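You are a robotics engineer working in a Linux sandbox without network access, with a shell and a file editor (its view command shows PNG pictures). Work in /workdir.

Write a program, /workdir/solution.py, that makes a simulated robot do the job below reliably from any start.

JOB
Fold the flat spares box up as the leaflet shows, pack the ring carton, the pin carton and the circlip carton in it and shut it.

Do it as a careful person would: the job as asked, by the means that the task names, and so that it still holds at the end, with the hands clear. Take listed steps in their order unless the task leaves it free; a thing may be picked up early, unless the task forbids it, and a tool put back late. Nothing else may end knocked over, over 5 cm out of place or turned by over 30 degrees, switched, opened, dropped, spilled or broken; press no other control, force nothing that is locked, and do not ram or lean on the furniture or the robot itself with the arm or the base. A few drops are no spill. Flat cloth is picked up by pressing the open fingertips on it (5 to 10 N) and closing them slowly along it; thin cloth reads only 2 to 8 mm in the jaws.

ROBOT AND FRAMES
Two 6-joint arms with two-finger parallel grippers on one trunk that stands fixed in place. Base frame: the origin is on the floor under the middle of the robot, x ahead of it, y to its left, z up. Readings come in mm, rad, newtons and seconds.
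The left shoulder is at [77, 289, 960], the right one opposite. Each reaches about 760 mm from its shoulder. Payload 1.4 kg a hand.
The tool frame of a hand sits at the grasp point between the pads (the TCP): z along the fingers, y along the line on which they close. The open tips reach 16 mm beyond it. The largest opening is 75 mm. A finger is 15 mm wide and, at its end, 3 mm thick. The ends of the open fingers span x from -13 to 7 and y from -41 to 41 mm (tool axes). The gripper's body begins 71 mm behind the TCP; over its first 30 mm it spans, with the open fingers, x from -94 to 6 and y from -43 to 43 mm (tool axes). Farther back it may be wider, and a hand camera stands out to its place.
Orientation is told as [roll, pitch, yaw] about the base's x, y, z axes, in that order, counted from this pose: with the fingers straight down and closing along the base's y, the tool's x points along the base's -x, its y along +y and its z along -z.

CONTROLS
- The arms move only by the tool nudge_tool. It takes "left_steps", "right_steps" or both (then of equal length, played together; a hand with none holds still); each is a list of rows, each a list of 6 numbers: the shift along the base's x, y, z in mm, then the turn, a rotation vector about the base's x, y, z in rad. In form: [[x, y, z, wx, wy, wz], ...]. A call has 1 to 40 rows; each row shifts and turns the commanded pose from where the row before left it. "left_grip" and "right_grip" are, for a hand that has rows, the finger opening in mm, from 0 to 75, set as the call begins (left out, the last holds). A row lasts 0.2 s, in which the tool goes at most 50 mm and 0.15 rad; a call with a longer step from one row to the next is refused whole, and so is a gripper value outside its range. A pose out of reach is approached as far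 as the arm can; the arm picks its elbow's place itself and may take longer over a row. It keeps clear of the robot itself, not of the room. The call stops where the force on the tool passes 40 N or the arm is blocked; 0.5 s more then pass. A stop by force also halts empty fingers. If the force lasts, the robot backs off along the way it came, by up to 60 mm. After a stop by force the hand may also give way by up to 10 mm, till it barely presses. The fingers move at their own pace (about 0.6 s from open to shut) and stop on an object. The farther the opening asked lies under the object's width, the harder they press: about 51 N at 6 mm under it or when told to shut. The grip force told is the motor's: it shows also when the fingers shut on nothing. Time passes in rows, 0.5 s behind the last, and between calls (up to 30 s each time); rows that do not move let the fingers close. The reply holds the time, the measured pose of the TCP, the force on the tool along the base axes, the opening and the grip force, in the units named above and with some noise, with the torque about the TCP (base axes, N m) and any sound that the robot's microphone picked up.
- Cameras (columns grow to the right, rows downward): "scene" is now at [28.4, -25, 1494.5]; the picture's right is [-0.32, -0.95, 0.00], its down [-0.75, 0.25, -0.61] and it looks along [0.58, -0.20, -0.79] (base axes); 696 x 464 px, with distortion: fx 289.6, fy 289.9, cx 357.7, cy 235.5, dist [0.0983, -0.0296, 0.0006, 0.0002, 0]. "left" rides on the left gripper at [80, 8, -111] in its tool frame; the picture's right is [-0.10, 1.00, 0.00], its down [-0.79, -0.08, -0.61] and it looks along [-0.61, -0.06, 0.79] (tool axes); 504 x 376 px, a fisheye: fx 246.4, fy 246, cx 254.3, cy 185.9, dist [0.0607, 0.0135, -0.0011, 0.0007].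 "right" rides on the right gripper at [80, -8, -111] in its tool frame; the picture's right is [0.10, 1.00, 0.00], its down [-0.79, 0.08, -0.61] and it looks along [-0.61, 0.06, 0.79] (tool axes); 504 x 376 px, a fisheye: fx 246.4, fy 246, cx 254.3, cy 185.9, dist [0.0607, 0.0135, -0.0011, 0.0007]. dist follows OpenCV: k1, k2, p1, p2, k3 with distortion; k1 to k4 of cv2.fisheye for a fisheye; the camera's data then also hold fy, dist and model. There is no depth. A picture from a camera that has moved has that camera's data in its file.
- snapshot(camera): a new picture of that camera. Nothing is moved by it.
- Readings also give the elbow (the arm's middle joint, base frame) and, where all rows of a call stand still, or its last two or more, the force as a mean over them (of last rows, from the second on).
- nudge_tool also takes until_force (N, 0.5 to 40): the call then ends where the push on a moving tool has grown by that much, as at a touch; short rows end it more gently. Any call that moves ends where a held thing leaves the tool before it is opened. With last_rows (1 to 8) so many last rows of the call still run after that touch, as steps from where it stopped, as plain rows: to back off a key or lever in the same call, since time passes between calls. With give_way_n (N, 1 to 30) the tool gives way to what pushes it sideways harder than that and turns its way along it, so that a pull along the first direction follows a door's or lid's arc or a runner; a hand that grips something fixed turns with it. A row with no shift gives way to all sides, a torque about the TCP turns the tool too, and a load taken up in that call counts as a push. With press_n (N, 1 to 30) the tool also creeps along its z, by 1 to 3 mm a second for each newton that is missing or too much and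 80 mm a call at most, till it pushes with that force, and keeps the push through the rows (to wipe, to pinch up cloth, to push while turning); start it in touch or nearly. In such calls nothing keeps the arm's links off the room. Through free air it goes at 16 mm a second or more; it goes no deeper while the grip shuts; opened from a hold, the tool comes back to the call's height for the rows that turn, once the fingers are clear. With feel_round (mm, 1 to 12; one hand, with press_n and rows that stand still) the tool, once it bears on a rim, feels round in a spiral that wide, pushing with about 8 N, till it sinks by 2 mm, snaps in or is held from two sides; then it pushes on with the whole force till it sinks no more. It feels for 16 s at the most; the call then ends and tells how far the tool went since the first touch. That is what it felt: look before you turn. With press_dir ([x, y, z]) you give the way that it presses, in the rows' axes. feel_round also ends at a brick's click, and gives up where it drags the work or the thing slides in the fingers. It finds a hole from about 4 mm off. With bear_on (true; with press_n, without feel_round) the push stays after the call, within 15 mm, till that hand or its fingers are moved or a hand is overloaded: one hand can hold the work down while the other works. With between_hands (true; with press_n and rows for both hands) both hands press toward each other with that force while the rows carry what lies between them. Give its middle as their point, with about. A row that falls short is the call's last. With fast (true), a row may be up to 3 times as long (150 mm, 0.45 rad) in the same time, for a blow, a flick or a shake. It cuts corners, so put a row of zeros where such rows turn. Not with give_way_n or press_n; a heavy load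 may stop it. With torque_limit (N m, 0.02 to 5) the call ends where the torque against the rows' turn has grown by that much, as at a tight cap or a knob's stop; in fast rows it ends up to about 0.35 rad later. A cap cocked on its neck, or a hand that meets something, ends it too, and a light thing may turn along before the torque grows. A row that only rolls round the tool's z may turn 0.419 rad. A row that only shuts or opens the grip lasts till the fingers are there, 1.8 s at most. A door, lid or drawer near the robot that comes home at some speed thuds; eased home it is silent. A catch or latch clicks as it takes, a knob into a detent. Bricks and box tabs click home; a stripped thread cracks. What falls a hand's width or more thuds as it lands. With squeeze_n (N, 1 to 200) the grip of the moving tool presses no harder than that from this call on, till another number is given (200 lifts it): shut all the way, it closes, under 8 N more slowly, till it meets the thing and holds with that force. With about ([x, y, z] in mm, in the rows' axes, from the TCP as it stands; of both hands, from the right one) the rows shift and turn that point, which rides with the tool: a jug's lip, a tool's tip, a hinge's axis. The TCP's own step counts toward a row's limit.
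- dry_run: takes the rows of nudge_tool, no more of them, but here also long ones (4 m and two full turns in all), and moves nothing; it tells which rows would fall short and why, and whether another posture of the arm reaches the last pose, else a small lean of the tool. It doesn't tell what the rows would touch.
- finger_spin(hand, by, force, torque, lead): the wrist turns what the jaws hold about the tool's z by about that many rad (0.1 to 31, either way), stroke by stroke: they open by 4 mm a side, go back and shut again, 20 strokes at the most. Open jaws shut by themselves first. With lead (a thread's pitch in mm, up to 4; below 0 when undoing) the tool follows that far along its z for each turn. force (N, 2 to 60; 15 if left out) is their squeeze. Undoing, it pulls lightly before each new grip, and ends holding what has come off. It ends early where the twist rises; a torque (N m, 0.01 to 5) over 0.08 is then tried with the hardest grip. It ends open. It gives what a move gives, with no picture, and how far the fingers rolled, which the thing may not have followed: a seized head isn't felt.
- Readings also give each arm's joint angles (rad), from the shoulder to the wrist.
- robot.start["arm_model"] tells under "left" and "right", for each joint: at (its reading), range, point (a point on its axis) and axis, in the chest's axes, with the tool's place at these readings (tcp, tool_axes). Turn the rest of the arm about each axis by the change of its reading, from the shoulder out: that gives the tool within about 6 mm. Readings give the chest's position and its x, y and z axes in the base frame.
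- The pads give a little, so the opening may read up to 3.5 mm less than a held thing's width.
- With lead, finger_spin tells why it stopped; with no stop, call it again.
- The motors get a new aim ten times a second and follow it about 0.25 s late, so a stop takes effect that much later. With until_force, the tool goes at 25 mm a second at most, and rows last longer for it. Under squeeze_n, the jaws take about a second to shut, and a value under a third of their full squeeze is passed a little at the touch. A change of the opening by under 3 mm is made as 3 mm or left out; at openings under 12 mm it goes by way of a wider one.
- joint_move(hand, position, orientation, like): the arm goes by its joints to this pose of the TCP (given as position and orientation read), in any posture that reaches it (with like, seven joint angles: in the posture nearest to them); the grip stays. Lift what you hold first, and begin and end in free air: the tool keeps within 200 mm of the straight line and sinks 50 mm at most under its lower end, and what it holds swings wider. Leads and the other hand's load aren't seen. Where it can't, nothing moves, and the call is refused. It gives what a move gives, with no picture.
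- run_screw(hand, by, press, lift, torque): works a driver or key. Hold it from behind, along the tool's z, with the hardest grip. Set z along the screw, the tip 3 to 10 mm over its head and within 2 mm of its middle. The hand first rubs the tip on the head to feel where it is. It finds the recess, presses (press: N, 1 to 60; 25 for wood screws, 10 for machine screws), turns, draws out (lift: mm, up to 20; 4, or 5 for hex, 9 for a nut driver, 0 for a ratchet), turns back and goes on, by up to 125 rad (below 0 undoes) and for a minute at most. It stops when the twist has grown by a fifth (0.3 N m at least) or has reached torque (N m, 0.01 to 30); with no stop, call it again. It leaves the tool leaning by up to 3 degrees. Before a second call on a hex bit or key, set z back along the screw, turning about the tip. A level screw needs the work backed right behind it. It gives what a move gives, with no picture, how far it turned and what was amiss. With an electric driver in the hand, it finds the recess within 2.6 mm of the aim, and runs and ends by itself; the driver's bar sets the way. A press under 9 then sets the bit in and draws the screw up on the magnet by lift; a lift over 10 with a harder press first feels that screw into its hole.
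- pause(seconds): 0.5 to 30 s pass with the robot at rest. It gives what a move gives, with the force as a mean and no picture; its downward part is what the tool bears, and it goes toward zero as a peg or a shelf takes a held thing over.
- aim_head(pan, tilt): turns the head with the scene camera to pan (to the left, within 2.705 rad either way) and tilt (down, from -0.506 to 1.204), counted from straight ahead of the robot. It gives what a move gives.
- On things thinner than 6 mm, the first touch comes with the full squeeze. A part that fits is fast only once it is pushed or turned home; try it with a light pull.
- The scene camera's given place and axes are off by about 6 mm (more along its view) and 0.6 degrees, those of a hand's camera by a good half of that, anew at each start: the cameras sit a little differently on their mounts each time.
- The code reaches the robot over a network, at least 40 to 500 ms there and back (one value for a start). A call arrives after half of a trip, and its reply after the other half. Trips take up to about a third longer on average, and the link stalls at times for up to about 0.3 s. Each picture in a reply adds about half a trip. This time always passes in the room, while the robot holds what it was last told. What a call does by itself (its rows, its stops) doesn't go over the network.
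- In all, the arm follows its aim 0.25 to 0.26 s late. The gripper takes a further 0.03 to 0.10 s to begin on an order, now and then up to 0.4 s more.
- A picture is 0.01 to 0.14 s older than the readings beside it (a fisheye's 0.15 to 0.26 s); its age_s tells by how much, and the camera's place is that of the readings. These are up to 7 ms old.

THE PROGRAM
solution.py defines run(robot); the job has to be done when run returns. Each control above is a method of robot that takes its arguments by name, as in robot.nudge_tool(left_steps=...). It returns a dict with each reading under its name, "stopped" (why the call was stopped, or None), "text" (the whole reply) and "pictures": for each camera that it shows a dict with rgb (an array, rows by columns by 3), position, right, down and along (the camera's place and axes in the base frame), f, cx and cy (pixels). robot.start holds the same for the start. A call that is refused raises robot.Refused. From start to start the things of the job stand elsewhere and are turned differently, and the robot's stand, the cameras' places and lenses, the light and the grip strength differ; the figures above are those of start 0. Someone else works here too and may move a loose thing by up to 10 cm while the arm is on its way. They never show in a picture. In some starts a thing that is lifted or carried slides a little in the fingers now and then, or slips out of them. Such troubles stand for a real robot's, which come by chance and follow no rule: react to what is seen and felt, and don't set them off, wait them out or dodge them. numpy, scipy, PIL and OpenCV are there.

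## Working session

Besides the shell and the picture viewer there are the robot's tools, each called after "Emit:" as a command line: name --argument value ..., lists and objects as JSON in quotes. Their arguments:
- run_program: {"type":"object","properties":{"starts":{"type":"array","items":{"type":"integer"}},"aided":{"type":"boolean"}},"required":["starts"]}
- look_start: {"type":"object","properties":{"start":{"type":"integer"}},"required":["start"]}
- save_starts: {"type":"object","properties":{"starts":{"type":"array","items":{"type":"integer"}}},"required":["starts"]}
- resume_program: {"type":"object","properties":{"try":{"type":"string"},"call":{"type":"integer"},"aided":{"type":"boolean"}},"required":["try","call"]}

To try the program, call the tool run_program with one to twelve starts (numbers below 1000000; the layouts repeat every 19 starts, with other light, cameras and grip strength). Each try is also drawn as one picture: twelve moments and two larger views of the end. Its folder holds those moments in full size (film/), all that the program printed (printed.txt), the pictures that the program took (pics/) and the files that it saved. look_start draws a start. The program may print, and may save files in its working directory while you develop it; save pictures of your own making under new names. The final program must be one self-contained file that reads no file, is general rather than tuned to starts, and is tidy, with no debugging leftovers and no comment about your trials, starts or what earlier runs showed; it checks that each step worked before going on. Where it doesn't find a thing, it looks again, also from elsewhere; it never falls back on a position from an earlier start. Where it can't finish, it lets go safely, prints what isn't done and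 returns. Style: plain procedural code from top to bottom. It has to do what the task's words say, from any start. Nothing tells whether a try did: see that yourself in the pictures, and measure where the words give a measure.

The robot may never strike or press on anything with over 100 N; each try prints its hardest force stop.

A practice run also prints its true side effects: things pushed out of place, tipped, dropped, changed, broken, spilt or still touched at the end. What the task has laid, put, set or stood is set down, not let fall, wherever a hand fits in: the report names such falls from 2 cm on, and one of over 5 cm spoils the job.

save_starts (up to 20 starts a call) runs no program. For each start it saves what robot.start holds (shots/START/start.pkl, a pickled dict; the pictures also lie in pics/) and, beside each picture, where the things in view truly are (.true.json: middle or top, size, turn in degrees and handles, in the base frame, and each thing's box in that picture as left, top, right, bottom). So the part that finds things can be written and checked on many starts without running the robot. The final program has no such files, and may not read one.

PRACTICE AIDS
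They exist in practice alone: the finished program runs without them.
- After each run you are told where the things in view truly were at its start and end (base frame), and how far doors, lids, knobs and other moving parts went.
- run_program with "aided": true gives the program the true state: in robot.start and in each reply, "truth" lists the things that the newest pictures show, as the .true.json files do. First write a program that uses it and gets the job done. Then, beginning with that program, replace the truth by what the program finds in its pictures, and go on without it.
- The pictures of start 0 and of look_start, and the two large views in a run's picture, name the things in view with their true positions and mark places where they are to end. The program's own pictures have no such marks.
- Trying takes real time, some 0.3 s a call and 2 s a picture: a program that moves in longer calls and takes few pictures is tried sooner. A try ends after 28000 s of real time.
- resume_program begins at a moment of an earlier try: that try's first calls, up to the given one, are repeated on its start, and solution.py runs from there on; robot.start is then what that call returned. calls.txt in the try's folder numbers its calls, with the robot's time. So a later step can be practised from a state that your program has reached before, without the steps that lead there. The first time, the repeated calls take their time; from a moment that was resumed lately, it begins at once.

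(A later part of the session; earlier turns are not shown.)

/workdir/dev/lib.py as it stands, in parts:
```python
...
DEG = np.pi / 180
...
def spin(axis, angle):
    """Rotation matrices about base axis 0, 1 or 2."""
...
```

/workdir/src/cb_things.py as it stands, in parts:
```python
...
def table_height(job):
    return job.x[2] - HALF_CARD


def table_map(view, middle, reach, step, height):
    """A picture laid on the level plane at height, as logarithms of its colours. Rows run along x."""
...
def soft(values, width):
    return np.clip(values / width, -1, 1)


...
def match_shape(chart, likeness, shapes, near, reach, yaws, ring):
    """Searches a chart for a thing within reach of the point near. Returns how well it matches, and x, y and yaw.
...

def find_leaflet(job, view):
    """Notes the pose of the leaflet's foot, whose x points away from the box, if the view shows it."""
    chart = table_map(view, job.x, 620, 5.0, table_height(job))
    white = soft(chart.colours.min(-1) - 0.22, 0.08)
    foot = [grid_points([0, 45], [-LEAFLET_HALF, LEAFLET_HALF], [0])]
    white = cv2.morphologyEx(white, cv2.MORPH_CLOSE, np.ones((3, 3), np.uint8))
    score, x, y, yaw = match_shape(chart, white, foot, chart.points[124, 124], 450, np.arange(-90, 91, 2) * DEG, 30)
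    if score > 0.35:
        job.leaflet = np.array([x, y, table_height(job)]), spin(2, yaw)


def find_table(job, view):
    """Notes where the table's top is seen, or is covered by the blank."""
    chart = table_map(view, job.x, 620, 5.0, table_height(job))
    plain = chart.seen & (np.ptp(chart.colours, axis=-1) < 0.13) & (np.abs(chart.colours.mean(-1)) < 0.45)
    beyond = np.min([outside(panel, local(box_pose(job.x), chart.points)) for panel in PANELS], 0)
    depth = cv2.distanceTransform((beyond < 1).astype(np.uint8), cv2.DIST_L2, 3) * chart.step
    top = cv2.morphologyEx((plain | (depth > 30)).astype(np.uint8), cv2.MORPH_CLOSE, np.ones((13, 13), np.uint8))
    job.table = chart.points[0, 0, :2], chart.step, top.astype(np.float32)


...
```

```bash
cd /workdir; cat src/g_fold.py dev/x4.py
```

```text
# ---------------------------------------------------------------- bending creases

VERBOSE = False
CREASE_MOMENT = 0.92  # N mm for each mm of crease, while it yields
WIDE = 75.0
KEPT_SHARE = 0.58     # of the angle at which a crease is held for some seconds


def crease_moment(name):
    panel = PANELS[INDEX[name]]
    on_crease = panel.corners[np.abs((panel.corners - panel.point[:2]) @ panel.way[:2]) < 0.1]
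    return CREASE_MOMENT * np.linalg.norm(on_crease[0] - on_crease[-1])


def lever(name, spot):
    """Distance on the flat blank from a crease to a spot."""
    panel = PANELS[INDEX[name]]
    return (spot - panel.point[:2]) @ panel.way[:2]


STATE_INDEX = {"x": 0, "y": 1, "yaw": 5, **{p.name: FOLDS.start + k for k, p in enumerate(PANELS[1:])}}


def folded(job, changes):
    """The panels' poses with some creases at other angles, or the box at another x, y or yaw."""
    state = job.x[:FOLDS.stop].copy()
    for name, value in changes.items():
        state[STATE_INDEX[name]] = value
    return panel_poses(box_pose(state), state[FOLDS])


def tool_choices(toward, tilts, leans, twists, sift=True):
    """Rotations whose fingertips tilt toward a heading and lean across it (degrees)."""
    tilt, lean, twist = grid_points(tilts, leans, twists).T * DEG
    rots = spin(2, toward) @ spin(1, -tilt) @ spin(0, lean) @ spin(2, twist) @ DOWN
    return rots[rots[:, 2, 2] < -0.62] if sift else rots


def heading_of(way):
    return np.arctan2(way[1], way[0])


def through(job, hand, points, rot, tip, forces=None, brace=None, **options):
    """Takes the tool's point tip through points, one for each row, while the holding hand bears the forces brace."""
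    points = np.asarray(points, float)
    path = (points - rot @ tip, np.broadcast_to(rot, (len(points), 3, 3)))
    helper, beside = job.arms[OTHER[hand]], {}
    if brace is not None and helper.holds is not None:
        level = np.asarray(brace) * [-0.6, -0.6, 0]
        beside[OTHER[hand]] = helper.hold_aim + push_offset(OTHER[hand], helper.q, level[:, None])[:, 0]
    if follow(job, {hand: path}, pushes=None if forces is None else {hand: np.asarray(forces)}, beside=beside, **options):
        raise Failed(f"the {hand} hand was stopped at the box")


def between(table, at):
    """Rows of a table at fractional indices."""
    return np.stack([np.interp(at, np.arange(len(table)), column) for column in table.T], -1)


def push_along(job, plan, track, stride, most, stray):
    """Pushes a panel along a track, a stride (mm) at a time, and harder (by most N at most) while the finger trails.

    The track has points of the plan's tip, the forces there and the panel's normals. It ends where the finger
    is more than stray off the track. Returns the index reached and the last force.
    """
    fine = np.linspace(0, len(track.points) - 1, 400)
    points = between(track.points, fine)
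    length = np.r_[0, np.cumsum(np.linalg.norm(np.diff(points, axis=0), axis=1))]
    at, extra, steer, stalls = 0, 0.0, np.zeros(3), 0
    for _ in range(int(length[-1] / stride) + 8):
        goal = min(np.searchsorted(length, length[at] + stride), len(fine) - 1)
        rows = np.linspace(fine[at], fine[goal], 5)[1:]
        forces = between(track.forces, rows) + extra * between(track.normals, rows) + steer
        rots = turn(between(getattr(track, "turns", 0 * track.points), rows)) @ plan.rot
        through(job, plan.hand, between(track.points, rows), rots, plan.tip, forces, forces)
        here = tip_place(job, plan.hand, plan.tip)
        before, at = at, np.linalg.norm(points - here, axis=1).argmin()
        if VERBOSE: print('      %.0f/%.0f of %.0f off' % (length[at], length[goal], length[-1]), (here - points[at]) @ box_pose(job.x)[1], 'extra %.1f' % extra, trs())
        stalled = length[at] < length[before] + 1
        stalls = stalls + (stalled and (extra >= most or length[at] > length[-1] - 5))
        if np.linalg.norm(here - points[at]) > stray or length[at] > length[-1] - 1.5 or stalls > 1:
            break
        extra = np.clip(extra + 0.13 * (length[goal] - length[at] - 1) + 0.6 * stalled, -1, most)
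        steer = np.clip(steer + track.steering * (points[at] - here), -2, 2)
    return fine[at], forces[-1]


def pad_foot(rots, inward):
    """For open fingers, the outer of which stands on the table: the tool's point at the foot of its pad."""
    sides = -np.sign(rots[:, :, 1] @ inward)
    points = np.einsum("nij,nkj->nki", rots, claw_points(WIDE, [1]) * np.stack([1 + 0 * sides, sides, 1 + 0 * sides], 1)[:, None])
    heights = points[..., 2] - points[..., 2].min(1, keepdims=True)
    rows = np.arange(len(rots))
    pick = np.where(heights <= 2.5, points @ inward, -np.inf).argmax(1)
    return np.einsum("nji,nj->ni", rots, points[rows, pick] - heights[rows, pick, None] * EZ)


def lift_arc(job, lift, spot, shares):
    """The track of an edge's lower corner at shares of a lift, with the stages and the ways out."""
    rises = lift.rise * np.asarray(shares, float)
    angles = fold(job, lift.crease) + rises
    giving = np.minimum(rises / (12 * DEG), 1) + 0.25 * np.maximum(rises / (12 * DEG) - 1, 0) ** 0.7
    stages = [folded(job, {lift.crease: angle, **{name: fold(job, name) + most * give for name, most in lift.giving.items()}})
              for angle, give in zip(angles, giving)]
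    points = np.array([place(poses[INDEX[lift.panel]], [*spot, -HALF_CARD]) for poses in stages])
    crease, pose = PANELS[INDEX[lift.crease]], stages[0][INDEX[lift.crease]]
    axis = pose[1] @ crease.axis
    normals = unit(np.cross(axis, points - place(pose, crease.point)))
    ways = np.cross(normals, axis)
    need = crease_moment(lift.crease) / lever(lift.crease, spot)
    bending = need * np.interp(rises, [0, 0.2, 0.6], [0, 1, 1.15])
    thrust = max(2.5 + 1.9 * need, 6.5) + 0.8 * min(job.variety, 2) + 0 * angles
    if points[0, 2] > table_height(job) + 3.5:
        thrust = np.interp(angles, [0.4, 1.0], [1.5 + 0.9 * need, 1.0 + 0.2 * need])
    return SimpleNamespace(stages=stages, points=points, ways=ways, normals=normals, steering=0.0, angles=angles,
                           depth=np.clip(points[0, 2] - table_height(job), 0, 11),
                           forces=bending[:, None] * normals - thrust[:, None] * ways)


def plan_lift(job, lift):
    options = []
    for spot in lift.spots:
        arc = lift_arc(job, lift, spot, [0, 0, 0.35, 0.7, 1])
        stages, points, ways, forces = arc.stages, arc.points - arc.depth * EZ, arc.ways, arc.forces
        points[0], forces[0] = points[0] + 10 * ways[0] + 20 * EZ, 0
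        askew = np.repeat([0, -10, 10], 88) * DEG
        choices = np.concatenate([tool_choices(heading_of(-ways[0]) + a, [6, 9, 14, 20], np.arange(-45, 46, 9), [90, 270], False)
                                  for a in askew[::88]])
        tips = pad_foot(choices, -ways[0])
        rots = np.repeat(choices[:, None], len(points), 1)
        positions = points - np.einsum("nkij,nj->nki", rots, tips)
        for hand in HANDS:
            rated = path_costs(job, hand, positions, rots, WIDE, stages, forces, [lift.panel])
            rated.costs += (0.3 * (askew[rated.keep] != 0) + 2 * (1 + choices[rated.keep, 2, 2])
                            + 5 * np.abs(choices[rated.keep, 2, 1]))
            options += [SimpleNamespace(hand=hand, cost=rated.costs[i], balls=rated.balls[i], aimed=rated.aimed[i],
                                        rot=choices[rated.keep[i]], tip=tips[rated.keep[i]], at=spot,
                                        points=points[1:], forces=forces[1:]) for i in best_few(rated, 5)]
    return pair_up(job, options, lift.support, stages[1:])


def touch_down(job, hand, point, rot, tip):
    """Lowers a fingertip at a point of the table till it sinks no more. Returns whether it met anything."""
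    through(job, hand, [point + up * EZ for up in (13, 8, 4, 1, -2)], rot, tip, rest=1)
    for depth in (6, 10, 14):
        before = tip_place(job, hand, tip)[2]
        through(job, hand, [point - (depth - 2) * EZ, point - depth * EZ], rot, tip)
        if VERBOSE: print('      down', depth, (tip_place(job, hand, tip) - point) @ box_pose(job.x)[1])
        if before - tip_place(job, hand, tip)[2] < 1.0 and tip_place(job, hand, tip)[2] > point[2] - depth + 4:
            return True
    return False


def meet_edge(job, plan, arc):
    """Sets the outer fingertip down beside an edge and slides it home. Returns where it is, from the edge."""
    hand, rot, tip = plan.hand, plan.rot, plan.tip
    foot, out = arc.points[0] - arc.depth * EZ, unit(arc.ways[0] * [1, 1, 0])
    if arc.depth > 10:
        through(job, hand, [foot + 8 * out + up * EZ for up in (14, 6, 2, 0)], rot, tip)
        on_table = False
    else:
        on_table = touch_down(job, hand, foot + 6 * out, rot, tip)
    here = tip_place(job, hand, tip)
    share = np.linspace(0, 1, 11)[1:, None]
    goal = np.r_[foot[:2], here[2] if on_table else max(here[2], foot[2] - 9)]
    forces = np.minimum(1.6 * share, 1) * (arc.forces[0] if on_table else -2.5 * out)
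    down = np.interp(share, [0, 0.5, 1], [2.5, 2.5, 0.5] if arc.depth < 3.5 else [1.5, 0.5, -0.5]) * EZ * on_table
    through(job, hand, here + np.minimum(1.6 * share, 1) * (goal - here), rot, tip, forces - down, forces)
    print('      slid', on_table, (tip_place(job, hand, tip) - foot) @ box_pose(job.x)[1])
    miss = tip_place(job, hand, tip) - arc.points[0]
    return miss - max(miss @ out - 2, 0) * out


def lift_edge(job, lift):
    """Pushes the pad of an open finger against a low edge and carries it up by friction."""
    plan = plan_lift(job, lift)
    describe(job, plan)
    hand, rot, tip = plan.hand, plan.rot, plan.tip
    take_hold(job, plan)
    arc = lift_arc(job, lift, plan.at, [0])
    travel(job, hand, at_tip(arc.points[0] + 8 * unit(arc.ways[0] * [1, 1, 0]) + 20 * EZ, rot, tip), WIDE)
    glance(job, hand)
    arc = lift_arc(job, lift, plan.at, np.linspace(0, 1, 13))
    angles = arc.angles
    arc.points = arc.points + meet_edge(job, plan, arc)
    reached, force = push_along(job, plan, arc, lift.stride * (1 if arc.depth < 3.5 else 1.5), 2.5, 6)
    take_reply(job, job.robot.pause(seconds=2))
    back = between(arc.points, reached * np.array([1, 0.9, 0.75, 0.6]))
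    out = unit(arc.ways[0] * [1, 1, 0])
    leaving = [*back[:2], back[2] + 2 * out, back[3] + 9 * out, back[3] + 12 * out + 12 * EZ, back[3] + 12 * out + 28 * EZ]
    fading = np.outer([0.55, 0.25, 0, 0, 0, 0], force)
    through(job, hand, leaving, rot, tip, fading, fading, free=True)
    expect(job, lift.crease, max(angles[0], 0.6 * np.interp(reached, np.arange(13), angles) - 0.12), 8 * DEG)
    glance(job, hand)


def touch_positions(rots, points, edge_point, outward, push, depth):
    """Tool positions at which the finger (its points) reaches depth past a panel's edge and just touches it,
    and how far from its end it touches."""
    along = np.cross(outward, push)
    axis = rots[..., 2] - (rots[..., 2] @ along)[:, None] * along
    inward = np.where((axis @ push < 0)[:, None], unit(axis), -outward)
    sideways = np.cross(along, -inward)
    cloud = turned(rots, points)
    deep, lead = np.einsum("cnj,cj->cn", cloud, inward), np.einsum("cnj,cj->cn", cloud, sideways)
    deepest = deep.max(1)
    counted = deep > deepest[:, None] - depth
    lead = np.where(counted, lead, -np.inf)
    near = np.exp((lead - lead.max(1, keepdims=True)) / 0.7)
    middle = (near * (cloud @ along)).sum(1) / near.sum(1)
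    short = deepest - (near * deep).sum(1) / near.sum(1)
    return (edge_point + inward * (depth - deepest)[:, None] - sideways * (lead.max(1) + HALF_CARD)[:, None]
            - along * middle[:, None]), short


def stroke_stages(job, stroke, count):
    """The panels' poses at even steps of a stroke, and the size of its push at each."""
    angles = np.array([list(key.values()) for key in stroke.keys])
    length = np.r_[0, np.cumsum(np.abs(np.diff(angles, axis=0)).max(1) + 1e-6)]
    steps = np.linspace(0, length[-1], count)
    stages = [folded(job, {name: np.interp(s, length, angles[:, k]) for k, name in enumerate(stroke.keys[0])})
              for s in steps]
    return stages, np.interp(steps, length, stroke.pushes)


def stroke_path(job, stroke, spot, rots, points, stages, sizes):
    """Tool positions and forces (candidate, stage) of a push on a panel."""
    positions, forces, shorts = [], [], []
    for poses, size in zip(stages, sizes):
        origin, axes = poses[INDEX[stroke.panel]]
        outward, push = axes @ stroke.outward, axes[:, 2]
        position, short = touch_positions(rots, points, place((origin, axes), [*spot, 0]), outward, push, stroke.depth)
        low = position[:, 2] + turned(rots, points[points[:, 2] == 16])[..., 2].min(1) - table_height(job)
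        positions.append(position + np.maximum(4 - low, 0)[:, None] * EZ)
        slant = -(rots[..., 2] @ push) / np.maximum(-(rots[..., 2] @ outward) - 0.15, 0.01)
        forces.append(size * (push - np.clip(slant + 0.3, 0, stroke.thrust)[:, None] * outward))
        shorts.append(short)
    return np.stack(positions, 1), np.stack(forces, 1), np.stack(shorts, 1)


def entry_shift(stroke, stages, rots):
    """From where the finger first touches to where it waits, clear of the panel."""
    push = stages[0][INDEX[stroke.panel]][1][:, 2]
    across = push - (rots[..., 2] @ push)[..., None] * rots[..., 2]
    return -9 * unit(across * [1, 1, 0])


def plan_stroke(job, stroke):
    stages, sizes = stroke_stages(job, stroke, 5)
    normals = np.array([poses[INDEX[stroke.panel]][1][:, 2] for poses in stages])
    choices = tool_choices(heading_of(normals.sum(0)), np.arange(-42, 43, 14), np.arange(-42, 43, 14), np.arange(0, 360, 30))
    points = claw_points(0)[::3]
    options = []
    for spot in stroke.spots:
        contacts = np.array([place(poses[INDEX[stroke.panel]], [*spot, 0]) for poses in stages])
        for hand in getattr(stroke, "hands", HANDS):
            near = choices[motor_joints(job, hand, contacts[2] - choices @ TIP, choices)[1] > -0.15]
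            if len(near) == 0:
                continue
            positions, forces, shorts = stroke_path(job, stroke, spot, near, points, stages, sizes)
            waiting = positions[:, :1] + entry_shift(stroke, stages, near)[:, None] + 25 * EZ
            rated = path_costs(job, hand, np.concatenate([waiting, positions], 1),
                               np.repeat(near[:, None], len(stages) + 1, 1), 0, stages[:1] + stages,
                               np.concatenate([0 * waiting, forces], 1), [stroke.panel], FINGER_SIDE != 0)
            near, positions, forces = near[rated.keep], positions[rated.keep], forces[rated.keep]
            reach = np.linalg.norm(positions + (near @ TIP)[:, None] - contacts, axis=-1)
            rated.costs += (1.5 * (1 + near[:, 2, 2]) + 0.12 * ((reach / stroke.depth - 1) ** 2).sum(1)
                            + 2 * np.maximum(-(near[:, :, 2] @ normals[:2].T) - 0.85, 0).sum(1)
                            + stroke.by_tip * shorts[rated.keep, :2].mean(1) / stroke.depth)
            options += [SimpleNamespace(hand=hand, cost=rated.costs[i], balls=rated.balls[i], aimed=rated.aimed[i],
                                        rot=near[i], tip=np.zeros(3), at=spot, points=contacts, forces=forces[i])
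                        for i in best_few(rated, 6)]
    return pair_up(job, options, stroke.support, stages)


def play_stroke(job, stroke):
    """Pushes a panel round with the shut fingers, holds it till the crease has set, and lets it come back."""
    plan = plan_stroke(job, stroke)
    describe(job, plan)
    hand, rot = plan.hand, plan.rot
    take_hold(job, plan)
    for last in (False, True):
        stages, sizes = stroke_stages(job, stroke, 20)
        positions, forces, _ = (a[0] for a in stroke_path(job, stroke, plan.at, rot[None], claw_points(0), stages, sizes))
        waiting = positions[0] + entry_shift(stroke, stages, rot)
        if not last:
            travel(job, hand, (waiting + 25 * EZ, rot), 0)
            glance(job, hand)
    normals = np.array([poses[INDEX[stroke.panel]][1][:, 2] for poses in stages])
    forces *= np.minimum(np.arange(1, len(stages) + 1) / 3, 1)[:, None]
    through(job, hand, [waiting + 22 * EZ, waiting + 12 * EZ, waiting + 4 * EZ, waiting, positions[0]], rot, plan.tip)
    track = SimpleNamespace(points=positions, forces=forces, normals=normals, steering=0.08)
    reached, force = push_along(job, plan, track, stroke.stride, stroke.extra, 14)
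    take_reply(job, job.robot.pause(seconds=4))
    print('      held', trs())
    back = np.linspace(reached, stroke.back * reached, 10)[1:]
    fading = (force @ between(normals, reached)) * np.linspace(0.7, -0.3, len(back)).clip(0)
    leaving = between(positions, back[-1]) - 5 * between(normals, back[-1]) * [1, 1, 0]
    fading = np.vstack([fading[:, None] * between(normals, back), np.zeros((3, 3))])
    through(job, hand, [*between(positions, back), leaving, leaving + 12 * EZ, leaving + 26 * EZ], rot, plan.tip,
            fading, fading, free=True)
    glance(job, hand)


def roll_track(job, stages, sizes, u):
    """The track on which a fingertip curls the inner front wall over."""
    poses = [stage[INDEX["inner"]] for stage in stages]
    normals = np.array([pose[1][:, 2] for pose in poses])
    points = np.array([place(pose, [u, -158, -HALF_CARD]) for pose in poses])
    back = np.clip(normals @ box_pose(job.x)[1][:, 1], 0, 1)[:, None]
    return SimpleNamespace(points=points - normals * back * (2.5 + 3 * back ** 4), normals=normals,
                           forces=sizes[:, None] * normals, steering=0.1)


def roll_front(job, stroke):
    """Curls the inner front wall over with one finger of the open hand."""
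    inward = box_pose(job.x)[1][:, 1]
    stages, sizes = stroke_stages(job, stroke, 6)
    choices = tool_choices(heading_of(inward), [0], np.arange(-45, 46, 7.5), [90, 270], False)
    tips = lowest_point(choices) * [1, 0, 1] + np.sign(choices[:, :, 1] @ inward)[:, None] * EY * stroke.opening / 2
    tips[np.abs(choices[:, 2, 0]) < 0.01, 0] = TIP[0]
    options = []
    for u in (0, -12, 12):
        track = roll_track(job, stages, sizes, u)
        rots = np.repeat(choices[:, None], len(stages), 1)
        positions = track.points - np.einsum("nkij,nj->nki", rots, tips)
        for hand in HANDS:
            rated = path_costs(job, hand, positions, rots, stroke.opening, stages, track.forces, ["inner", "rim"], FINGER_SIDE != 0)
            rated.costs += 3 * (1 + choices[rated.keep, 2, 2]) + 0.01 * abs(u)
            options += [SimpleNamespace(hand=hand, cost=rated.costs[i], balls=rated.balls[i], aimed=rated.aimed[i],
                                        rot=choices[rated.keep[i]], tip=tips[rated.keep[i]], at=u,
                                        points=track.points, forces=track.forces) for i in best_few(rated, 5)]
    plan = pair_up(job, options, "floor", stages)
    describe(job, plan)
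    hand, rot, tip = plan.hand, plan.rot, plan.tip
    take_hold(job, plan)
    travel(job, hand, at_tip(plan.points[0] - 14 * inward + 20 * EZ, rot, tip), stroke.opening)
    glance(job, hand)
    track = roll_track(job, *stroke_stages(job, stroke, 30), plan.at)
    through(job, hand, [track.points[0] - a * inward + b * EZ for a, b in ((14, 10), (12, 0), (5, 0), (0, 0))], rot, tip)
    plan.f = push_along(job, plan, track, 14, stroke.extra, 16)[1]
    return plan


def raise_side(job,s):
    name='side'+TAG[s]; spots=[np.array([s*144.6,v]) for v in (0,-45,45)]; job.variety=0
    for k in range(7):
        now=fold(job,name)
        if now>76*DEG: return
        try:
            if now<28*DEG: lift_edge(job,SimpleNamespace(crease=name,panel=name,spots=spots,rise=(36 if now<4*DEG else 68)*DEG,support='floor'))
            else: play_stroke(job,SimpleNamespace(panel=name,keys=[{name:now},{name:140*DEG}],pushes=[3,3.4],spots=spots,outward=s*EX,depth=11,by_tip=0,stride=18,thrust=1,extra=3,back=.25,support='floor'))
        except Failed as e:
            print('FAILED',e); [stand_off(job,h) for h in HANDS]; glance(job,'right')
        if fold(job,name)<now+3*DEG: job.variety+=1
    raise Failed('side')
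def sides(job):
    known(job)
    for s in (-1,1): raise_side(job,s)
def ears(job):
    for end,sv in (('front',-1),('back',1)):
        for s in (-1,1):
            name=end+' ear'+TAG[s]; wall='side'+TAG[s]; top=132*DEG
            for k in range(2):
                w=fold(job,wall); now=fold(job,name)
                keys=[{name:now,wall:w},{name:now+20*DEG,wall:max(w,88*DEG) if now<40*DEG else w},{name:max(90*DEG,now+25*DEG),wall:w},{name:top,wall:w-5*DEG}]
                play_stroke(job,SimpleNamespace(panel=name,keys=keys,pushes=[.9]*4,spots=[np.array([s*141,sv*(68.3+46)])],outward=s*EX,depth=27,by_tip=3,stride=24,thrust=0,extra=1.2,back=.3,support='floor'))
                if fold(job,name)>65*DEG: break
                top+=10*DEG
DEV_STEPS=[('survey',survey),('sides',sides),('ears',ears)]
def restand(job):
    for s in (-1,1):
        name='side'+TAG[s]; now=fold(job,name)
        play_stroke(job,SimpleNamespace(panel=name,keys=[{name:now},{name:92*DEG}],pushes=[1,1.5],spots=[np.array([s*144.6,v]) for v in (0,-30,30)],outward=s*EX,depth=11,by_tip=0,stride=24,thrust=0,extra=1,back=.25,support='floor'))
def frontlift(job):
    spots=[np.array([u,-170.6]) for u in (0,-15,15)]
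    for k in range(4):
        now=fold(job,'front')
        if now>30*DEG: return
        lift_edge(job,SimpleNamespace(crease='front',panel='inner',spots=spots,rise=(36 if now<4*DEG else 55)*DEG,support='floor'))
def snap(job,*names):
    for n in names: take_picture(job,n)
def roll(job):
    f=fold(job,'front'); K=lambda a,b,c:dict(front=a*DEG,rim=b*DEG,inner=c*DEG)
    plan=roll_front(job,SimpleNamespace(keys=[K(f/DEG,0,0),K(90,6,5),K(92,30,20),K(90,60,35),K(88,80,50)],pushes=[.5,2.3,4.5,5,5],opening=66))
    snap(job,'left','right','scene'); job.plan=plan
DEV_STEPS+=[('restand',restand),('frontlift',frontlift),('roll',roll)]
```

```bash
cd /workdir; cat dev/lidlib.py; sed -n 1,25p dev/y5.py; cat dev/dry.py
```

```text
def grip_frames(spot, outward, slants, flips=(1, -1)):
    """Tool poses in a panel's frame whose fingertips reach to spot from outside."""
    rots = []
    for slant in slants:
        z = -spin(2, slant * DEG) @ outward
        rots += [np.column_stack([np.cross(flip * EZ, z), flip * EZ, z]) for flip in flips]
    rots = np.array(rots)
    return np.array([*spot, 0]) - rots @ TIP, rots

def grip_path(stages, name, frames):
    poses = [stage[INDEX[name]] for stage in stages]
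    return (np.stack([place(pose, frames[0]) for pose in poses], 1), np.stack([pose[1] @ frames[1] for pose in poses], 1))

def crease_angle(poses, k):
    panel = PANELS[k]
    way = poses[panel.parent][1].T @ poses[k][1] @ panel.way
    return np.arctan2(way[2], way @ panel.way)

def bending_wrench(job, poses, name, point):
    """Force and moment at a point of a panel that hold the creases between it and the floor at their angles."""
    rows, moments = [], []
    for k in PANELS[INDEX[name]].line:
        panel, rest = PANELS[k], job.x[FOLDS][k - 1]
        axis = poses[k][1] @ panel.axis
        rows.append(np.r_[np.cross(axis, point - place(poses[k], panel.point)), 150 * axis])
        moments.append(crease_moment(panel.name) * np.clip((crease_angle(poses, k) - rest) / max(13 * DEG, 0.9 * rest), -1, 1))
    return np.linalg.lstsq(np.array(rows), moments, rcond=0.02)[0] * [1, 1, 1, 150, 150, 150]

def grip_wrenches(job, stages, name, spot):
    return np.array([bending_wrench(job, poses, name, place(poses[INDEX[name]], [*spot, 0])) for poses in stages])

def plan_grip(job, move):
    options = []
    for keys in move.ways:
        stroke = SimpleNamespace(keys=keys, pushes=[0] * len(keys))
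        stages = stroke_stages(job, stroke, 7)[0]
        for spot, outward, slants in move.grips:
            frames = grip_frames(spot, outward, slants)
            positions, rots = grip_path(stages, move.panel, frames)
            positions = np.concatenate([positions[:, :1] - move.approach * rots[:, :1, :, 2], positions], 1)
            rots = np.concatenate([rots[:, :1], rots], 1)
            wrenches = grip_wrenches(job, stages[:1] + stages, move.panel, spot)
            for hand in HANDS:
                rated = path_costs(job, hand, positions, rots, 3, stages[:1] + stages, wrenches, [move.panel] + move.touched, FINGER_SIDE != 0)
                for i in range(len(rated.keep)):
                    k = rated.keep[i]
                    options.append(SimpleNamespace(hand=hand, cost=rated.costs[i] + (1 + rots[k, :, 2, 2]).max(), balls=rated.balls[i], aimed=rated.aimed[i], rot=rots[k, 0], place=spot,
                        frame=(frames[0][k:k+1], frames[1][k:k+1]), stroke=stroke, at=(spot, slants[k // 2], k % 2, {n: round(a / DEG) for n, a in keys[-1].items()}),
                        points=positions[k] + rots[k] @ TIP, forces=wrenches[:, :3]))
    return pair_up(job, options, move.support, stages)

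def turn_gripped(job, plan, move):
    hand = plan.hand
    stages = stroke_stages(job, plan.stroke, 30)[0]
    positions, rots = (a[0] for a in grip_path(stages, move.panel, plan.frame))
    wrenches = grip_wrenches(job, stages, move.panel, plan.place)
    follow(job, {hand: (positions[:1], rots[:1])}, {hand: 0}, rest=8, squeeze_n=45)
    print('   grip', job.reply[hand + '_grip_width'], trs()); snap(job, hand)
    for part in np.array_split(np.arange(30), 3):
        follow(job, {hand: (positions[part], rots[part])}, pushes={hand: wrenches[part]})
        print('   ', (tool_pose(job, hand)[0] - positions[part[-1]]) @ box_pose(job.x)[1], turn_between(rots[part[-1]], tool_pose(job, hand)[1]) @ box_pose(job.x)[1] / DEG, job.reply[hand + '_grip_width'], trs())
    wait(job, getattr(move,'hold',3)); snap(job, hand, 'scene'); print('   held', trs())
    last = plan.stroke.keys[-1]; rest = {n: min(last[n], max(plan.stroke.keys[0][n], KEPT_SHARE * max(key[n] for key in plan.stroke.keys))) for n in last}
    rest = {**last, **move.rest} if hasattr(move, 'rest') else rest
    stages = stroke_stages(job, SimpleNamespace(keys=[last, rest], pushes=[0, 0]), 12)[0]
    positions, rots = (a[0] for a in grip_path(stages, move.panel, plan.frame))
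    follow(job, {hand: (positions, rots)}, pushes={hand: np.linspace(0.8, 0, 12)[:, None] * wrenches[-1]}); print('   back', trs())
    follow(job, {hand: (positions[-1:], rots[-1:])}, {hand: 26}, rest=2, squeeze_n=200)
    for n in rest: expect(job, n, rest[n], 8 * DEG)
    slide(job, hand, (positions[-1] - (move.approach + 5) * rots[-1][:, 2], rots[-1]), 12); glance(job, hand)

def grip_turn(job, move):
    plan = plan_grip(job, move); describe(job, plan); hand = plan.hand
    take_hold(job, plan)
    for last in (0, 1):
        plan.stroke.keys[0] = {n: fold(job, n) for n in plan.stroke.keys[0]}
        positions, rots = (a[0] for a in grip_path([present_panels(job)], move.panel, plan.frame))
        if not last:
            travel(job, hand, (positions[0] - move.approach * rots[0][:, 2], rots[0]), 45); glance(job, hand)
    slide(job, hand, (positions[0], rots[0]), 10); settle(job, hand, (positions[0], rots[0]))
    turn_gripped(job, plan, move)

def lidset(job):
    known(job)
    lift_edge(job, SimpleNamespace(crease='lid', panel='flap', spots=[np.array([u, 292.]) for u in (0, -40, 40)], rise=40 * DEG, support='floor', giving={'back': 7 * DEG, 'flap': 4 * DEG}, stride=45))

def lidlift(job):
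    K = lambda b, l: dict(back=b * DEG, lid=l * DEG)
    move = SimpleNamespace(panel='lid', ways=[[K(10, 42), K(50, 32), K(88, l)] for l in (12, 4)], grips=[(np.array([u, 234.]), EY, [-30, -15, 0, 15, 30]) for u in (-40, 0, 40)], touched=['flap'], approach=20, support='floor')
    plan = plan_grip(job, move); describe(job, plan); hand = plan.hand
    take_hold(job, plan)
    for last in (0, 1):
        stages = stroke_stages(job, SimpleNamespace(keys=[{n: fold(job, n) for n in ('back', 'lid')}, plan.stroke.keys[0]], pushes=[0, 0]), 12)[0]
        edge = np.array([place(poses[INDEX['flap']], [plan.place[0], 292, 0]) for poses in stages])
        end, rot = (a[0, 0] for a in grip_path(stages[-1:], 'lid', plan.frame))
        normal = stages[-1][INDEX['lid']][1][:, 2]
        path = end + edge - edge[-1] + np.interp(np.arange(12), [0, 2, 8, 11], [8, 22, 22, 0])[:, None] * normal - np.interp(np.arange(12), [0, 3, 9], [34, 34, 0])[:, None] * rot[:, 2]
        if not last:
            travel(job, hand, (path[0] - 40 * rot[:, 2], rot), 48); glance(job, hand)
    slide(job, hand, (path[0], rot), 12)
    through(job, hand, path[1:10], rot, np.zeros(3), np.minimum(np.arange(9) / 3, 1)[:, None] * 0.9 * normal); print('   scooped', trs())
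    turn_gripped(job, plan, move)

def shift_box(job, x, y, yaw):
    park(job, 'left')
    options = []
    def stages(n): return [folded(job, dict(zip(('x', 'y', 'yaw'), p))) for p in np.linspace(job.x[[0, 1, 5]], [x, y, yaw], n)]
    for u in (-40, 0, 40):
        frames = grip_frames(np.array([u, -96.]), -EY, np.arange(-40, 41, 10)); frames = frames[0] + 3 * EZ, frames[1]
        positions, rots = grip_path(stages(4), 'front', frames)
        for hand in HANDS[1:]:
            rated = path_costs(job, hand, positions, rots, PINCH_OPENING, stages(4), np.zeros(3), FRONT_PANELS, FINGER_SIDE != 0)
            options += [SimpleNamespace(hand=hand, cost=rated.costs[i] + 1 + rots[k, 0, 2, 2], rot=rots[k, 0], u=u) for i, k in enumerate(rated.keep)]
    plan = min(options, key=lambda o: o.cost); hand = plan.hand; print('   shift', hand, plan.cost, plan.u)
    pinch_front(job, hand, np.array([plan.u, -68, 24.]), plan.rot)
    tool = tool_pose(job, hand); box = box_pose(job.x); held = local(box, tool[0]), box[1].T @ tool[1]
    poses = [s[0] for s in stages(16)][1:]
    follow(job, {hand: (np.array([place(p, held[0]) for p in poses]), np.array([p[1] @ held[1] for p in poses]))}, free=True)
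    tool = tool_pose(job, hand); rot = tool[1] @ held[1].T; p = tool[0] - rot @ held[0]
    job.x[[0, 1, 5]] = p[0], p[1], heading_of(rot[:, 0]); loosen(job, 4)
    through(job, hand, [tool[0] - EZ] * 4, tool[1], np.zeros(3), np.outer([0.1, 0.2, 0.35, 0.5], -HOLD_FORCE * EZ)); job.arms[hand].hold_aim = job.arms[hand].aim.copy()
    glance(job, hand)
def wing(job, s):
    name = 'wing' + TAG[s]; b, l, w = fold(job, 'back'), fold(job, 'lid'), fold(job, name)
    ways = [[{'back': b, name: w}, {'back': b + t * DEG, name: w + 40 * DEG}, {'back': b + t * DEG, name: 157 * DEG}] for t in (0, -15, 15)]
    grip_turn(job, SimpleNamespace(panel=name, ways=ways, grips=[(np.array([s * 122, 220.]), EY, [-s * a for a in (0, 10, 20, 30)])], touched=['lid', '~flap'], approach=45, support='front'))

K = lambda b, l, f: dict(back=b * DEG, lid=l * DEG, flap=f * DEG)
def flap(job):
    b, l, w = (fold(job, n) / DEG for n in ('back', 'lid', 'flap'))
    ways = [[K(b, l, w), K(t, 14, 102)] for t in (25, 15)]
    grip_turn(job, SimpleNamespace(panel='flap', ways=ways, grips=[(np.array([u, 272.]), EY, [-30, -15, 0, 15, 30]) for u in (-20, 0, 20)], touched=[], approach=45, support='front', rest=dict(flap=60 * DEG)))

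def lid_track(job, rows, u, bases, count, every=1):
    rows = np.array(rows, float)
    length = np.r_[0, np.cumsum(np.abs(np.diff(rows[:, 0] + rows[:, 1])) + 1e-6)]
    table = np.stack([np.interp(np.linspace(0, length[-1], count), length, c) for c in rows.T], 1)
    stages = [folded(job, dict(back=b * DEG, lid=l * DEG)) for b, l in table[:, :2]]
    box = box_pose(job.x)[1]
    turns = table[:, 2:3] * DEG * box[:, 0]
    rots = turn(turns) @ bases[:, None]
    points = claw_points(WIDE, [-np.sign(bases[0, :, 1] @ box[:, 1])])[::every]
    positions, normals = [], []
    for k, poses in enumerate(stages):
        origin, axes = poses[INDEX['lid']]
        positions.append(touch_positions(rots[:, k], points, place((origin, axes), [u, 252.6, 0]), axes[:, 1], axes[:, 2], table[k, 3])[0]); normals.append(axes[:, 2])
    normals = np.array(normals)
    return SimpleNamespace(stages=stages, points=np.stack(positions, 1), rots=rots, turns=turns, normals=normals, forces=table[:, 4:] * normals, steering=0.08, table=table)

def plan_lid(job, rows):
    options = []
    for u in (-30, 0, 30):
      for twist in (90, 270):
        bases = tool_choices(box_heading(job, -EY), [0], np.arange(-30, 31, 10), [twist])
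        t = lid_track(job, rows, u, bases, 7, 3)
        positions = np.concatenate([t.points[:, :1] - 35 * t.rots[:, :1, :, 2] - 8 * t.normals[0], t.points], 1); rots = np.concatenate([t.rots[:, :1], t.rots], 1)
        for hand in HANDS:
            rated = path_costs(job, hand, positions, rots, WIDE, t.stages[:1] + t.stages, np.vstack([np.zeros(3), t.forces]), ['lid', 'flap', 'back', 'back ear-', 'back ear+'], FINGER_SIDE != 0)
            rated.costs += 3 * (1 + bases[rated.keep, 2, 2]) + 0.003 * abs(u)
            options += [SimpleNamespace(hand=hand, cost=rated.costs[i], balls=rated.balls[i], aimed=rated.aimed[i], rot=bases[rated.keep[i]], tip=np.zeros(3), at=u, points=t.points[0], forces=t.forces) for i in best_few(rated, 6)]
    return pair_up(job, options, 'rim', t.stages)

def lid_part(job, plan, rows):
    t = lid_track(job, rows, plan.at, plan.rot[None], 20); t.points, t.rots = t.points[0], t.rots[0]
    return t
AJAR = (90, 52, -34, 64, 1.5)
def up(job):
    rows = lambda: [(fold(job, 'back') / DEG, fold(job, 'lid') / DEG, -45, 22, 0.8), (88, 24, -36, 55, 1.5), AJAR]
    plan = plan_lid(job, rows()); describe(job, plan); hand = plan.hand; job.plan = plan
    take_hold(job, plan); print(tipbox(job, OTHER[hand]))
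    t = lid_part(job, plan, rows())
    travel(job, hand, (t.points[0] - 35 * t.rots[0][:, 2] - 8 * t.normals[0], t.rots[0]), WIDE); glance(job, hand)
    t = lid_part(job, plan, rows())
    slide(job, hand, (t.points[0] - 6 * t.normals[0], t.rots[0]), 8); snap(job, 'scene')
    push_along(job, plan, t, 30, 1, 25); snap(job, 'scene'); print(trs(), tb()); plan.rot = t.rots[-1]
    expect(job, 'back', 88 * DEG, 3 * DEG); expect(job, 'lid', 52 * DEG, 4 * DEG)
def lower_lid(job, plan, angle, force):
    box = box_pose(job.x); claws = turned(box[1].T @ plan.rot, claw_points(WIDE))
    front, rear = claws[claws[:, 1] < np.median(claws[:, 1])], claws[claws[:, 1] > np.median(claws[:, 1])]
    here = local(box, tool_pose(job, plan.hand)[0])
    v = WALL_V + 5 - rear[:, 1].min(); out = np.array([0, np.cos(angle * DEG), np.sin(angle * DEG)])
    h = (HALF_CARD - ((front + [0, v - WALL_V, -WALL_H]) @ out).min()) / out[2]
    goal = np.array([here[0], v, h]); print('    lower', angle, here, goal)
    points = place(box, np.linspace([here[0], v, here[2]], goal, 4)); down = np.tile(-EZ, (4, 1))
    if here[2] > h + 1:
        push_along(job, plan, SimpleNamespace(points=points, normals=down, forces=force * down, steering=0.05), 12, 4, 15)
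def tuck(job):
    plan = job.plan; hand = OTHER[plan.hand]; box = box_pose(job.x)[1]; p, rot = tool_pose(job, hand); u = job.arms[hand].holds[0] / 2; job.arms[hand].holds = None
    through(job, hand, [p + box @ d for d in ([0, 0, 0], [0, -2, 3], [0, -14, 8], [0, -28, 16], [0, -40, 24])], rot, np.zeros(3), free=True)
    rot = turn(-np.arcsin(rot[:, 2] @ box[:, 1]) * box[:, 0] + 15 * DEG * box[:, 0]) @ rot; print(box.T @ rot[:, 2])
    cloud = claw_points(0); cloud = cloud[cloud[:, 2] == 16]; tip = cloud[(cloud @ rot.T @ box[:, 1]).argmax()] * [0, 1, 1] + [0.5, 0, 0]
    slide(job, hand, at_tip(in_box(job, [u, -100, 76]), rot, tip), 12, tip=tip)
    lower_lid(job, plan, 64, 1.6); glance(job, hand); snap(job, 'scene'); print(trs(), tb())
    G = job.arms[plan.hand]; G.holds = np.zeros(3); G.hold_aim = G.aim.copy()
    b, l, f = (fold(job, n) / DEG for n in ('back', 'lid', 'flap'))
    stages, sizes = stroke_stages(job, SimpleNamespace(keys=[K(b, l, f), K(b, l, 180 - l)], pushes=[1, 3.5]), 12)
    points = np.array([place(s[INDEX['flap']], [u, 292, -HALF_CARD]) for s in stages]) - 8 * EZ
    points = np.vstack([points, points[-1] + 6 * box[:, 1]]); sizes = np.r_[sizes, 4]; normals = np.tile(box[:, 1], (13, 1)); print(local(box_pose(job.x), points)[[0, -1]])
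    slide(job, hand, at_tip(points[0] - 5 * normals[0], rot, tip), 8, tip=tip)
    H = SimpleNamespace(hand=hand, rot=rot, tip=tip)
    push_along(job, H, SimpleNamespace(points=points, normals=normals, forces=sizes[:, None] * normals, steering=0.08), 9, 1.5, 12); snap(job, 'scene', hand); print(trs(), tb())
    H.f = 4 * box[:, 1]; G.holds = None
    here = tipbox(job, hand, tip)
    for angle, back in ((70, 5), (75, 8.5), (80, 11)):
        go(job, H, [u, here[1] - back * .5, 56], [0, 3.5, 0], 2); lower_lid(job, plan, angle, 4)
    snap(job, 'scene', hand); print(trs(), tb())
def home(job):
    plan = job.plan; hand = OTHER[plan.hand]
    p, rot = tool_pose(job, hand); box = box_pose(job.x)[1]
    through(job, hand, [p + box @ d for d in ([0, -1, 0], [0, -5, 3], [0, -14, 10], [0, -25, 25])], rot, np.zeros(3), free=True); print(trs())
    lower_lid(job, plan, 92, 5); snap(job, 'scene', hand); print(trs(), tb())
def release(job):
    h=job.plan.hand; p,R=tool_pose(job,h); box = box_pose(job.x)[1]
    for up in (3,8,14,22,50):
        through(job,h,[p+up*EZ+min(up,10)*box[:,1]]*3,R,np.zeros(3)); snap(job,'scene'); print(up,trs())
    for k in range(3): wait(job,20); snap(job,'scene'); print(trs())
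def grip_frames(spot, outward, slants, flips=(1, -1)):
    """Tool poses in a panel's frame whose fingertips reach to spot from outside."""
    rots = []
    for slant in slants:
        z = -spin(2, slant * DEG) @ outward
        rots += [np.column_stack([np.cross(flip * EZ, z), flip * EZ, z]) for flip in flips]
    rots = np.array(rots)
    return np.array([*spot, 0]) - rots @ TIP, rots

def grip_path(stages, name, frames):
    poses = [stage[INDEX[name]] for stage in stages]
    return (np.stack([place(pose, frames[0]) for pose in poses], 1), np.stack([pose[1] @ frames[1] for pose in poses], 1))

def plan_grip(job, move):
    options = []
    for keys in move.ways:
        stroke = SimpleNamespace(keys=keys, pushes=[0] * len(keys))
        stages = stroke_stages(job, stroke, 7)[0]
        for spot, outward, slants in move.grips:
            frames = grip_frames(spot, outward, slants)
            positions, rots = grip_path(stages, move.panel, frames)
            positions = np.concatenate([positions[:, :1] - 45 * rots[:, :1, :, 2], positions], 1)
            rots = np.concatenate([rots[:, :1], rots], 1)
            for hand in HANDS:
                rated = path_costs(job, hand, positions, rots, 3, stages[:1] + stages, np.zeros(3), [move.panel] + move.touched, FINGER_SIDE != 0)
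"""dry.py [code]: runs solution.py against an ideal stand-in robot (planning check)"""
import os,sys,builtins
os.makedirs('/tmp/chk',exist_ok=True); os.chdir('/tmp/chk')
exec(compile(open('/workdir/solution.py').read(),'solution.py','exec'))
def print(*a,**k):
    if not str(a[0]).startswith(("   [","      down")): builtins.print(*a,**k)
class Fake:
    Refused=Exception; start={}
    def __getattr__(s,n):
        def f(**kw):
            r=dict(stopped=None,text='',clock=0)
            for h in HANDS:
                a=job.arms[h]; q=a.aim-a.way*joint_lag(job,h,a.aim) if a.holds is None or a.holds[2]==24 else a.q
                p,R=chain(h,q)[:2]; r[h+'_position']=p; r[h+'_orientation']=Rotation.from_matrix(R@DOWN.T).as_euler('xyz'); r[h+'_grip_width']=kw.get(h+'_grip',a.opening) or 8*(kw.get('squeeze_n',200)<200); r[h+'_grip_force']=0
            return r
        return f
job,label=dev_job(Fake())
def glance(job,hand): pass
def snap(job,*a): pass
def tb(): return ''
def why(job,hand,positions,rots,opening,stages,forces,touched=(),touching=NEAR_TIP):
    q,room=motor_joints(job,hand,positions,rots); k=np.argsort(-room.min(1))[:3]
    for i in k:
        b=arm_balls(hand,q[i],positions[i],rots[i],opening)
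        print(hand,i,'room',(room[i]*100).round(),'room gaps',room_gaps(job,b).min(1),'card',np.array([card_gaps(p,b[j],touched,touching).min() for j,p in enumerate(stages)]))
def quiet(f):
    def g(job):
        global print
        p=print; print=lambda *a:0; f(job); print=p
    return g
def explain(only='left',n=4):
    global path_costs
    _pc=path_costs; c=[0]
    def pc(job,hand,*a):
        r=_pc(job,hand,*a)
        if hand==only and c[0]<n: c[0]+=1; print(hand,len(r.keep),np.sort(r.costs)[:4]); why(job,hand,*a)
        return r
    path_costs=pc
def pairs():
    global pair_up
    _pu=pair_up
    def pu(job,options,support,stages):
        for o in sorted(options,key=lambda o:o.cost)[:3]:
            if support:
                h=hold_choices(job,OTHER[o.hand],support,stages); st=(support=='floor')*hold_strain(job,h.spots,o.points,o.forces); g=arms_gap(h.balls,o.balls); g2=arms_gap(h.aimed,o.aimed)
                c=h.costs+st+crowding(g,20,50)+crowding(g2,14,30); k=c.argmin()
                print('    ',o.hand,'%.2f'%o.cost,'n',len(c),'best hold %.1f strain %.1f gap %.0f %.0f'%(h.costs[k],st[k],g[k],g2[k]),h.spots[k],'min hold %.1f'%h.costs.min())
        return _pu(job,options,support,stages)
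    pair_up=pu
if len(sys.argv)>1: exec(sys.argv[1])
for name,step in DEV_STEPS:
    if label is not None and name!=label: continue
    label=None; print('---',name); step(job)
```

```bash
cd /workdir; mv src/g_fold.py src/h_fold.py; mv src/f_plan.py src/g_plan.py; mv src/e_survey.py src/f_survey.py; mv src/d_motion.py src/e_motion.py; mv src/cb_things.py src/d_things.py; ./build.py a1; python3 /tmp/t.py
```

```text
UNDEFINED find_blank in locate_blank
3 box 0.95 475 235 -160 [465.0, 247.0, 741.0] -160.0 leaflet [897.8 359.8 740. ] -160.0 None None 0.5 s
     ring False 
     pin False 
     circlip False 
5 box 0.78 385 75 40 [367.0, 73.0, 741.0] 40.0 leaflet [773.7 275.4 740. ] -146.0 [443.0, 395.0, 873.0] -34.0 0.4 s
     ring False 
     pin False 
     circlip False 
7 box 0.93 510 205 12 [509.0, 208.0, 741.0] 13.0 leaflet [926.5 312.7 740. ] -164.0 None None 0.4 s
     ring False 
     pin False 
     circlip False 
8 box 0.78 315 105 -20 [317.0, 106.0, 741.0] -22.0 leaflet [748.4  80.9 740. ] -2.0 [634.0, 200.0, 873.0] -90.0 0.4 s
     ring False 
     pin False 
     circlip True (array([-3.,  0.,  0.]), -9)
12 box 0.92 455 40 -16 [449.0, 51.0, 741.0] -15.0 leaflet [846.7 -90.5 740. ] -10.0 None None 0.5 s
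     ring True (array([ 11., -11.,   0.]), 0)
     pin True (array([11., -9.,  0.]), -1)
     circlip True (array([12., -9.,  0.]), -6)
14 box 0.70 305 45 8 [301.0, 43.0, 741.0] 7.0 leaflet [740.    0.5 740. ] -6.0 None None 0.4 s
     ring True (array([6., 4., 0.]), 1)
     pin False 
     circlip True (array([3., 4., 0.]), -14)
18 box 0.74 335 125 24 [338.0, 138.0, 741.0] 24.0 leaflet [534.1 416.7 740. ] -46.0 [532.0, 430.0, 873.0] -46.0 0.4 s
     ring True (array([ -1., -12.,   0.]), 0)
     pin True (array([  0., -12.,   0.]), 1)
     circlip True (array([ -1., -12.,   0.]), -1)
```

View /workdir/pics/m.png

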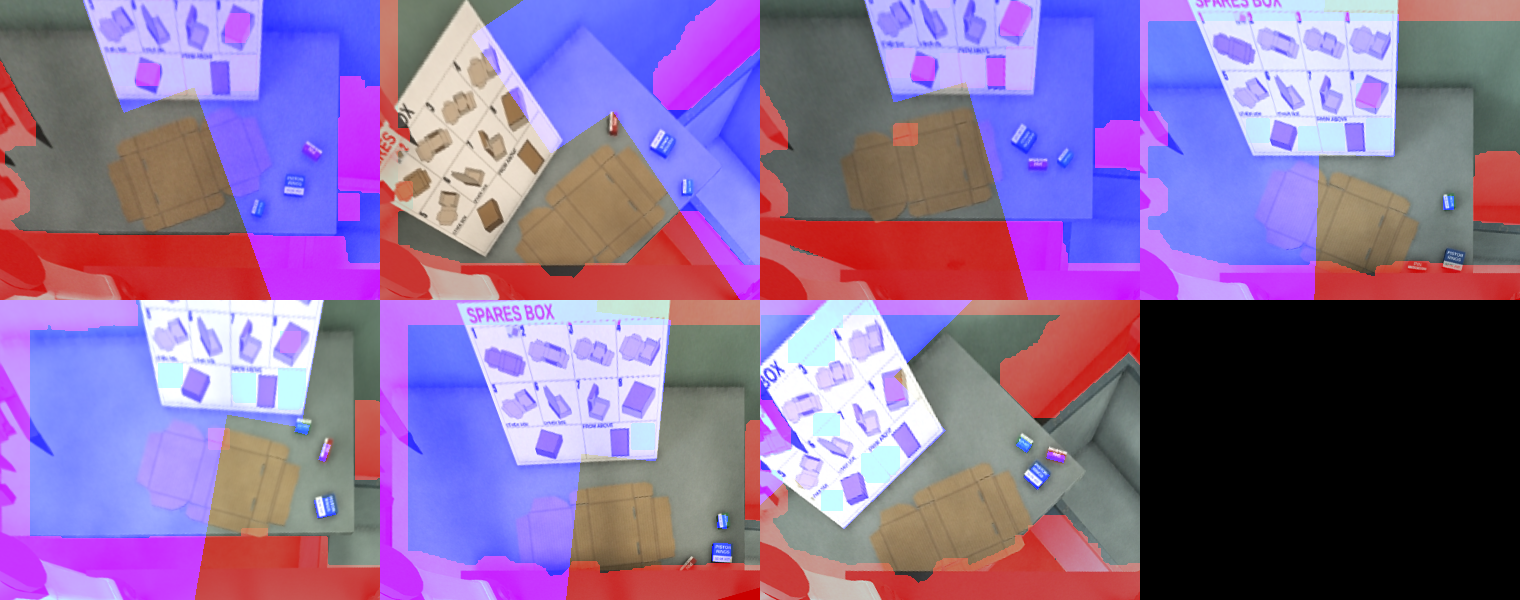

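```bash
cd /workdir; python3 - <<'E'
import re
s=open('src/d_things.py').read()
a=s.index('def find_leaflet'); b=s.index('def find_table')
s=s[:a]+'''def find_leaflet(job, view):
    """Notes the pose of the leaflet's foot, whose x points away from the box, if the view shows it."""
    chart = table_map(view, job.x, 720, 8.0, table_height(job))
    white = soft(chart.colours.min(-1) - 0.22, 0.08)
    patches = chart.points[cv2.blur(white * chart.seen, (13, 13)) > 0.5]
    if len(patches) == 0:
        return
    foot = patches[np.linalg.norm(patches - job.x[:3], axis=1).argmin()]
    sheet = np.array([[z * np.tan(LEAFLET_LEAN), y, z] for y in (-LEAFLET_HALF, LEAFLET_HALF) for z in (0, 200)])
    yaw = np.arctan2(foot[1], foot[0])
    for reach, span, step in ((260, 48, 4), (100, 15, 3), (40, 4, 1)):
        score, x, y, yaw = match_shape(chart, white, [sheet], foot, reach, yaw + np.arange(-span, span + 1, step) * DEG, 40)
        foot = np.array([x, y, table_height(job)])
    if score > 0.3:
        job.leaflet = foot, spin(2, yaw)


'''+s[b:]
s=s.replace("np.ones((13, 13), np.uint8))\n    job.table","np.ones((21, 21), np.uint8))\n    job.table")
open('src/d_things.py','w').write(s)
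E
./build.py a1; python3 /tmp/t.py
```

```text
UNDEFINED find_blank in locate_blank
3 box 0.95 475 235 -160 [465.0, 247.0, 741.0] -160.0 leaflet [779.  184.8 740. ] -91.32233067882365 None None 0.8 s
     ring True (array([ 11., -12.,   0.]), -3)
     pin True (array([ 10., -12.,   0.]), -2)
     circlip True (array([11., -9.,  0.]), -2)
5 box 0.78 385 75 40 [367.0, 73.0, 741.0] 40.0 leaflet [452.  380.3 740. ] -32.109320425610264 [443.0, 395.0, 873.0] -34.0 0.4 s
     ring True (array([15.,  6.,  0.]), 2)
     pin False 
     circlip False 
7 box 0.93 510 205 12 [509.0, 208.0, 741.0] 13.0 leaflet [806. 141. 740.] -90.0109626977448 None None 0.4 s
     ring True (array([5., 2., 0.]), 1)
     pin True (array([4., 3., 0.]), -3)
     circlip True (array([4., 2., 0.]), 4)
8 box 0.78 315 105 -20 [317.0, 106.0, 741.0] -22.0 leaflet [619.  193.3 740. ] -89.80964213317812 [634.0, 200.0, 873.0] -90.0 0.4 s
     ring False 
     pin False 
     circlip True (array([-3.,  0.,  0.]), -9)
12 box 0.92 455 40 -16 [449.0, 51.0, 741.0] -15.0 leaflet [750.9  51.4 740. ] -92.74343853702744 None None 0.4 s
     ring True (array([ 11., -11.,   0.]), 0)
     pin True (array([11., -9.,  0.]), -1)
     circlip True (array([12., -9.,  0.]), -6)
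14 box 0.70 305 45 8 [301.0, 43.0, 741.0] 7.0 leaflet [592.7 123.9 740. ] -85.84955432217222 None None 0.4 s
     ring True (array([6., 4., 0.]), 1)
     pin False 
     circlip True (array([3., 4., 0.]), -14)
18 box 0.74 335 125 24 [338.0, 138.0, 741.0] 24.0 leaflet [521.9 409.8 740. ] -44.20040046907036 [532.0, 430.0, 873.0] -46.0 0.4 s
     ring True (array([ -1., -12.,   0.]), 0)
     pin True (array([  0., -12.,   0.]), 1)
     circlip True (array([ -1., -12.,   0.]), -1)
```

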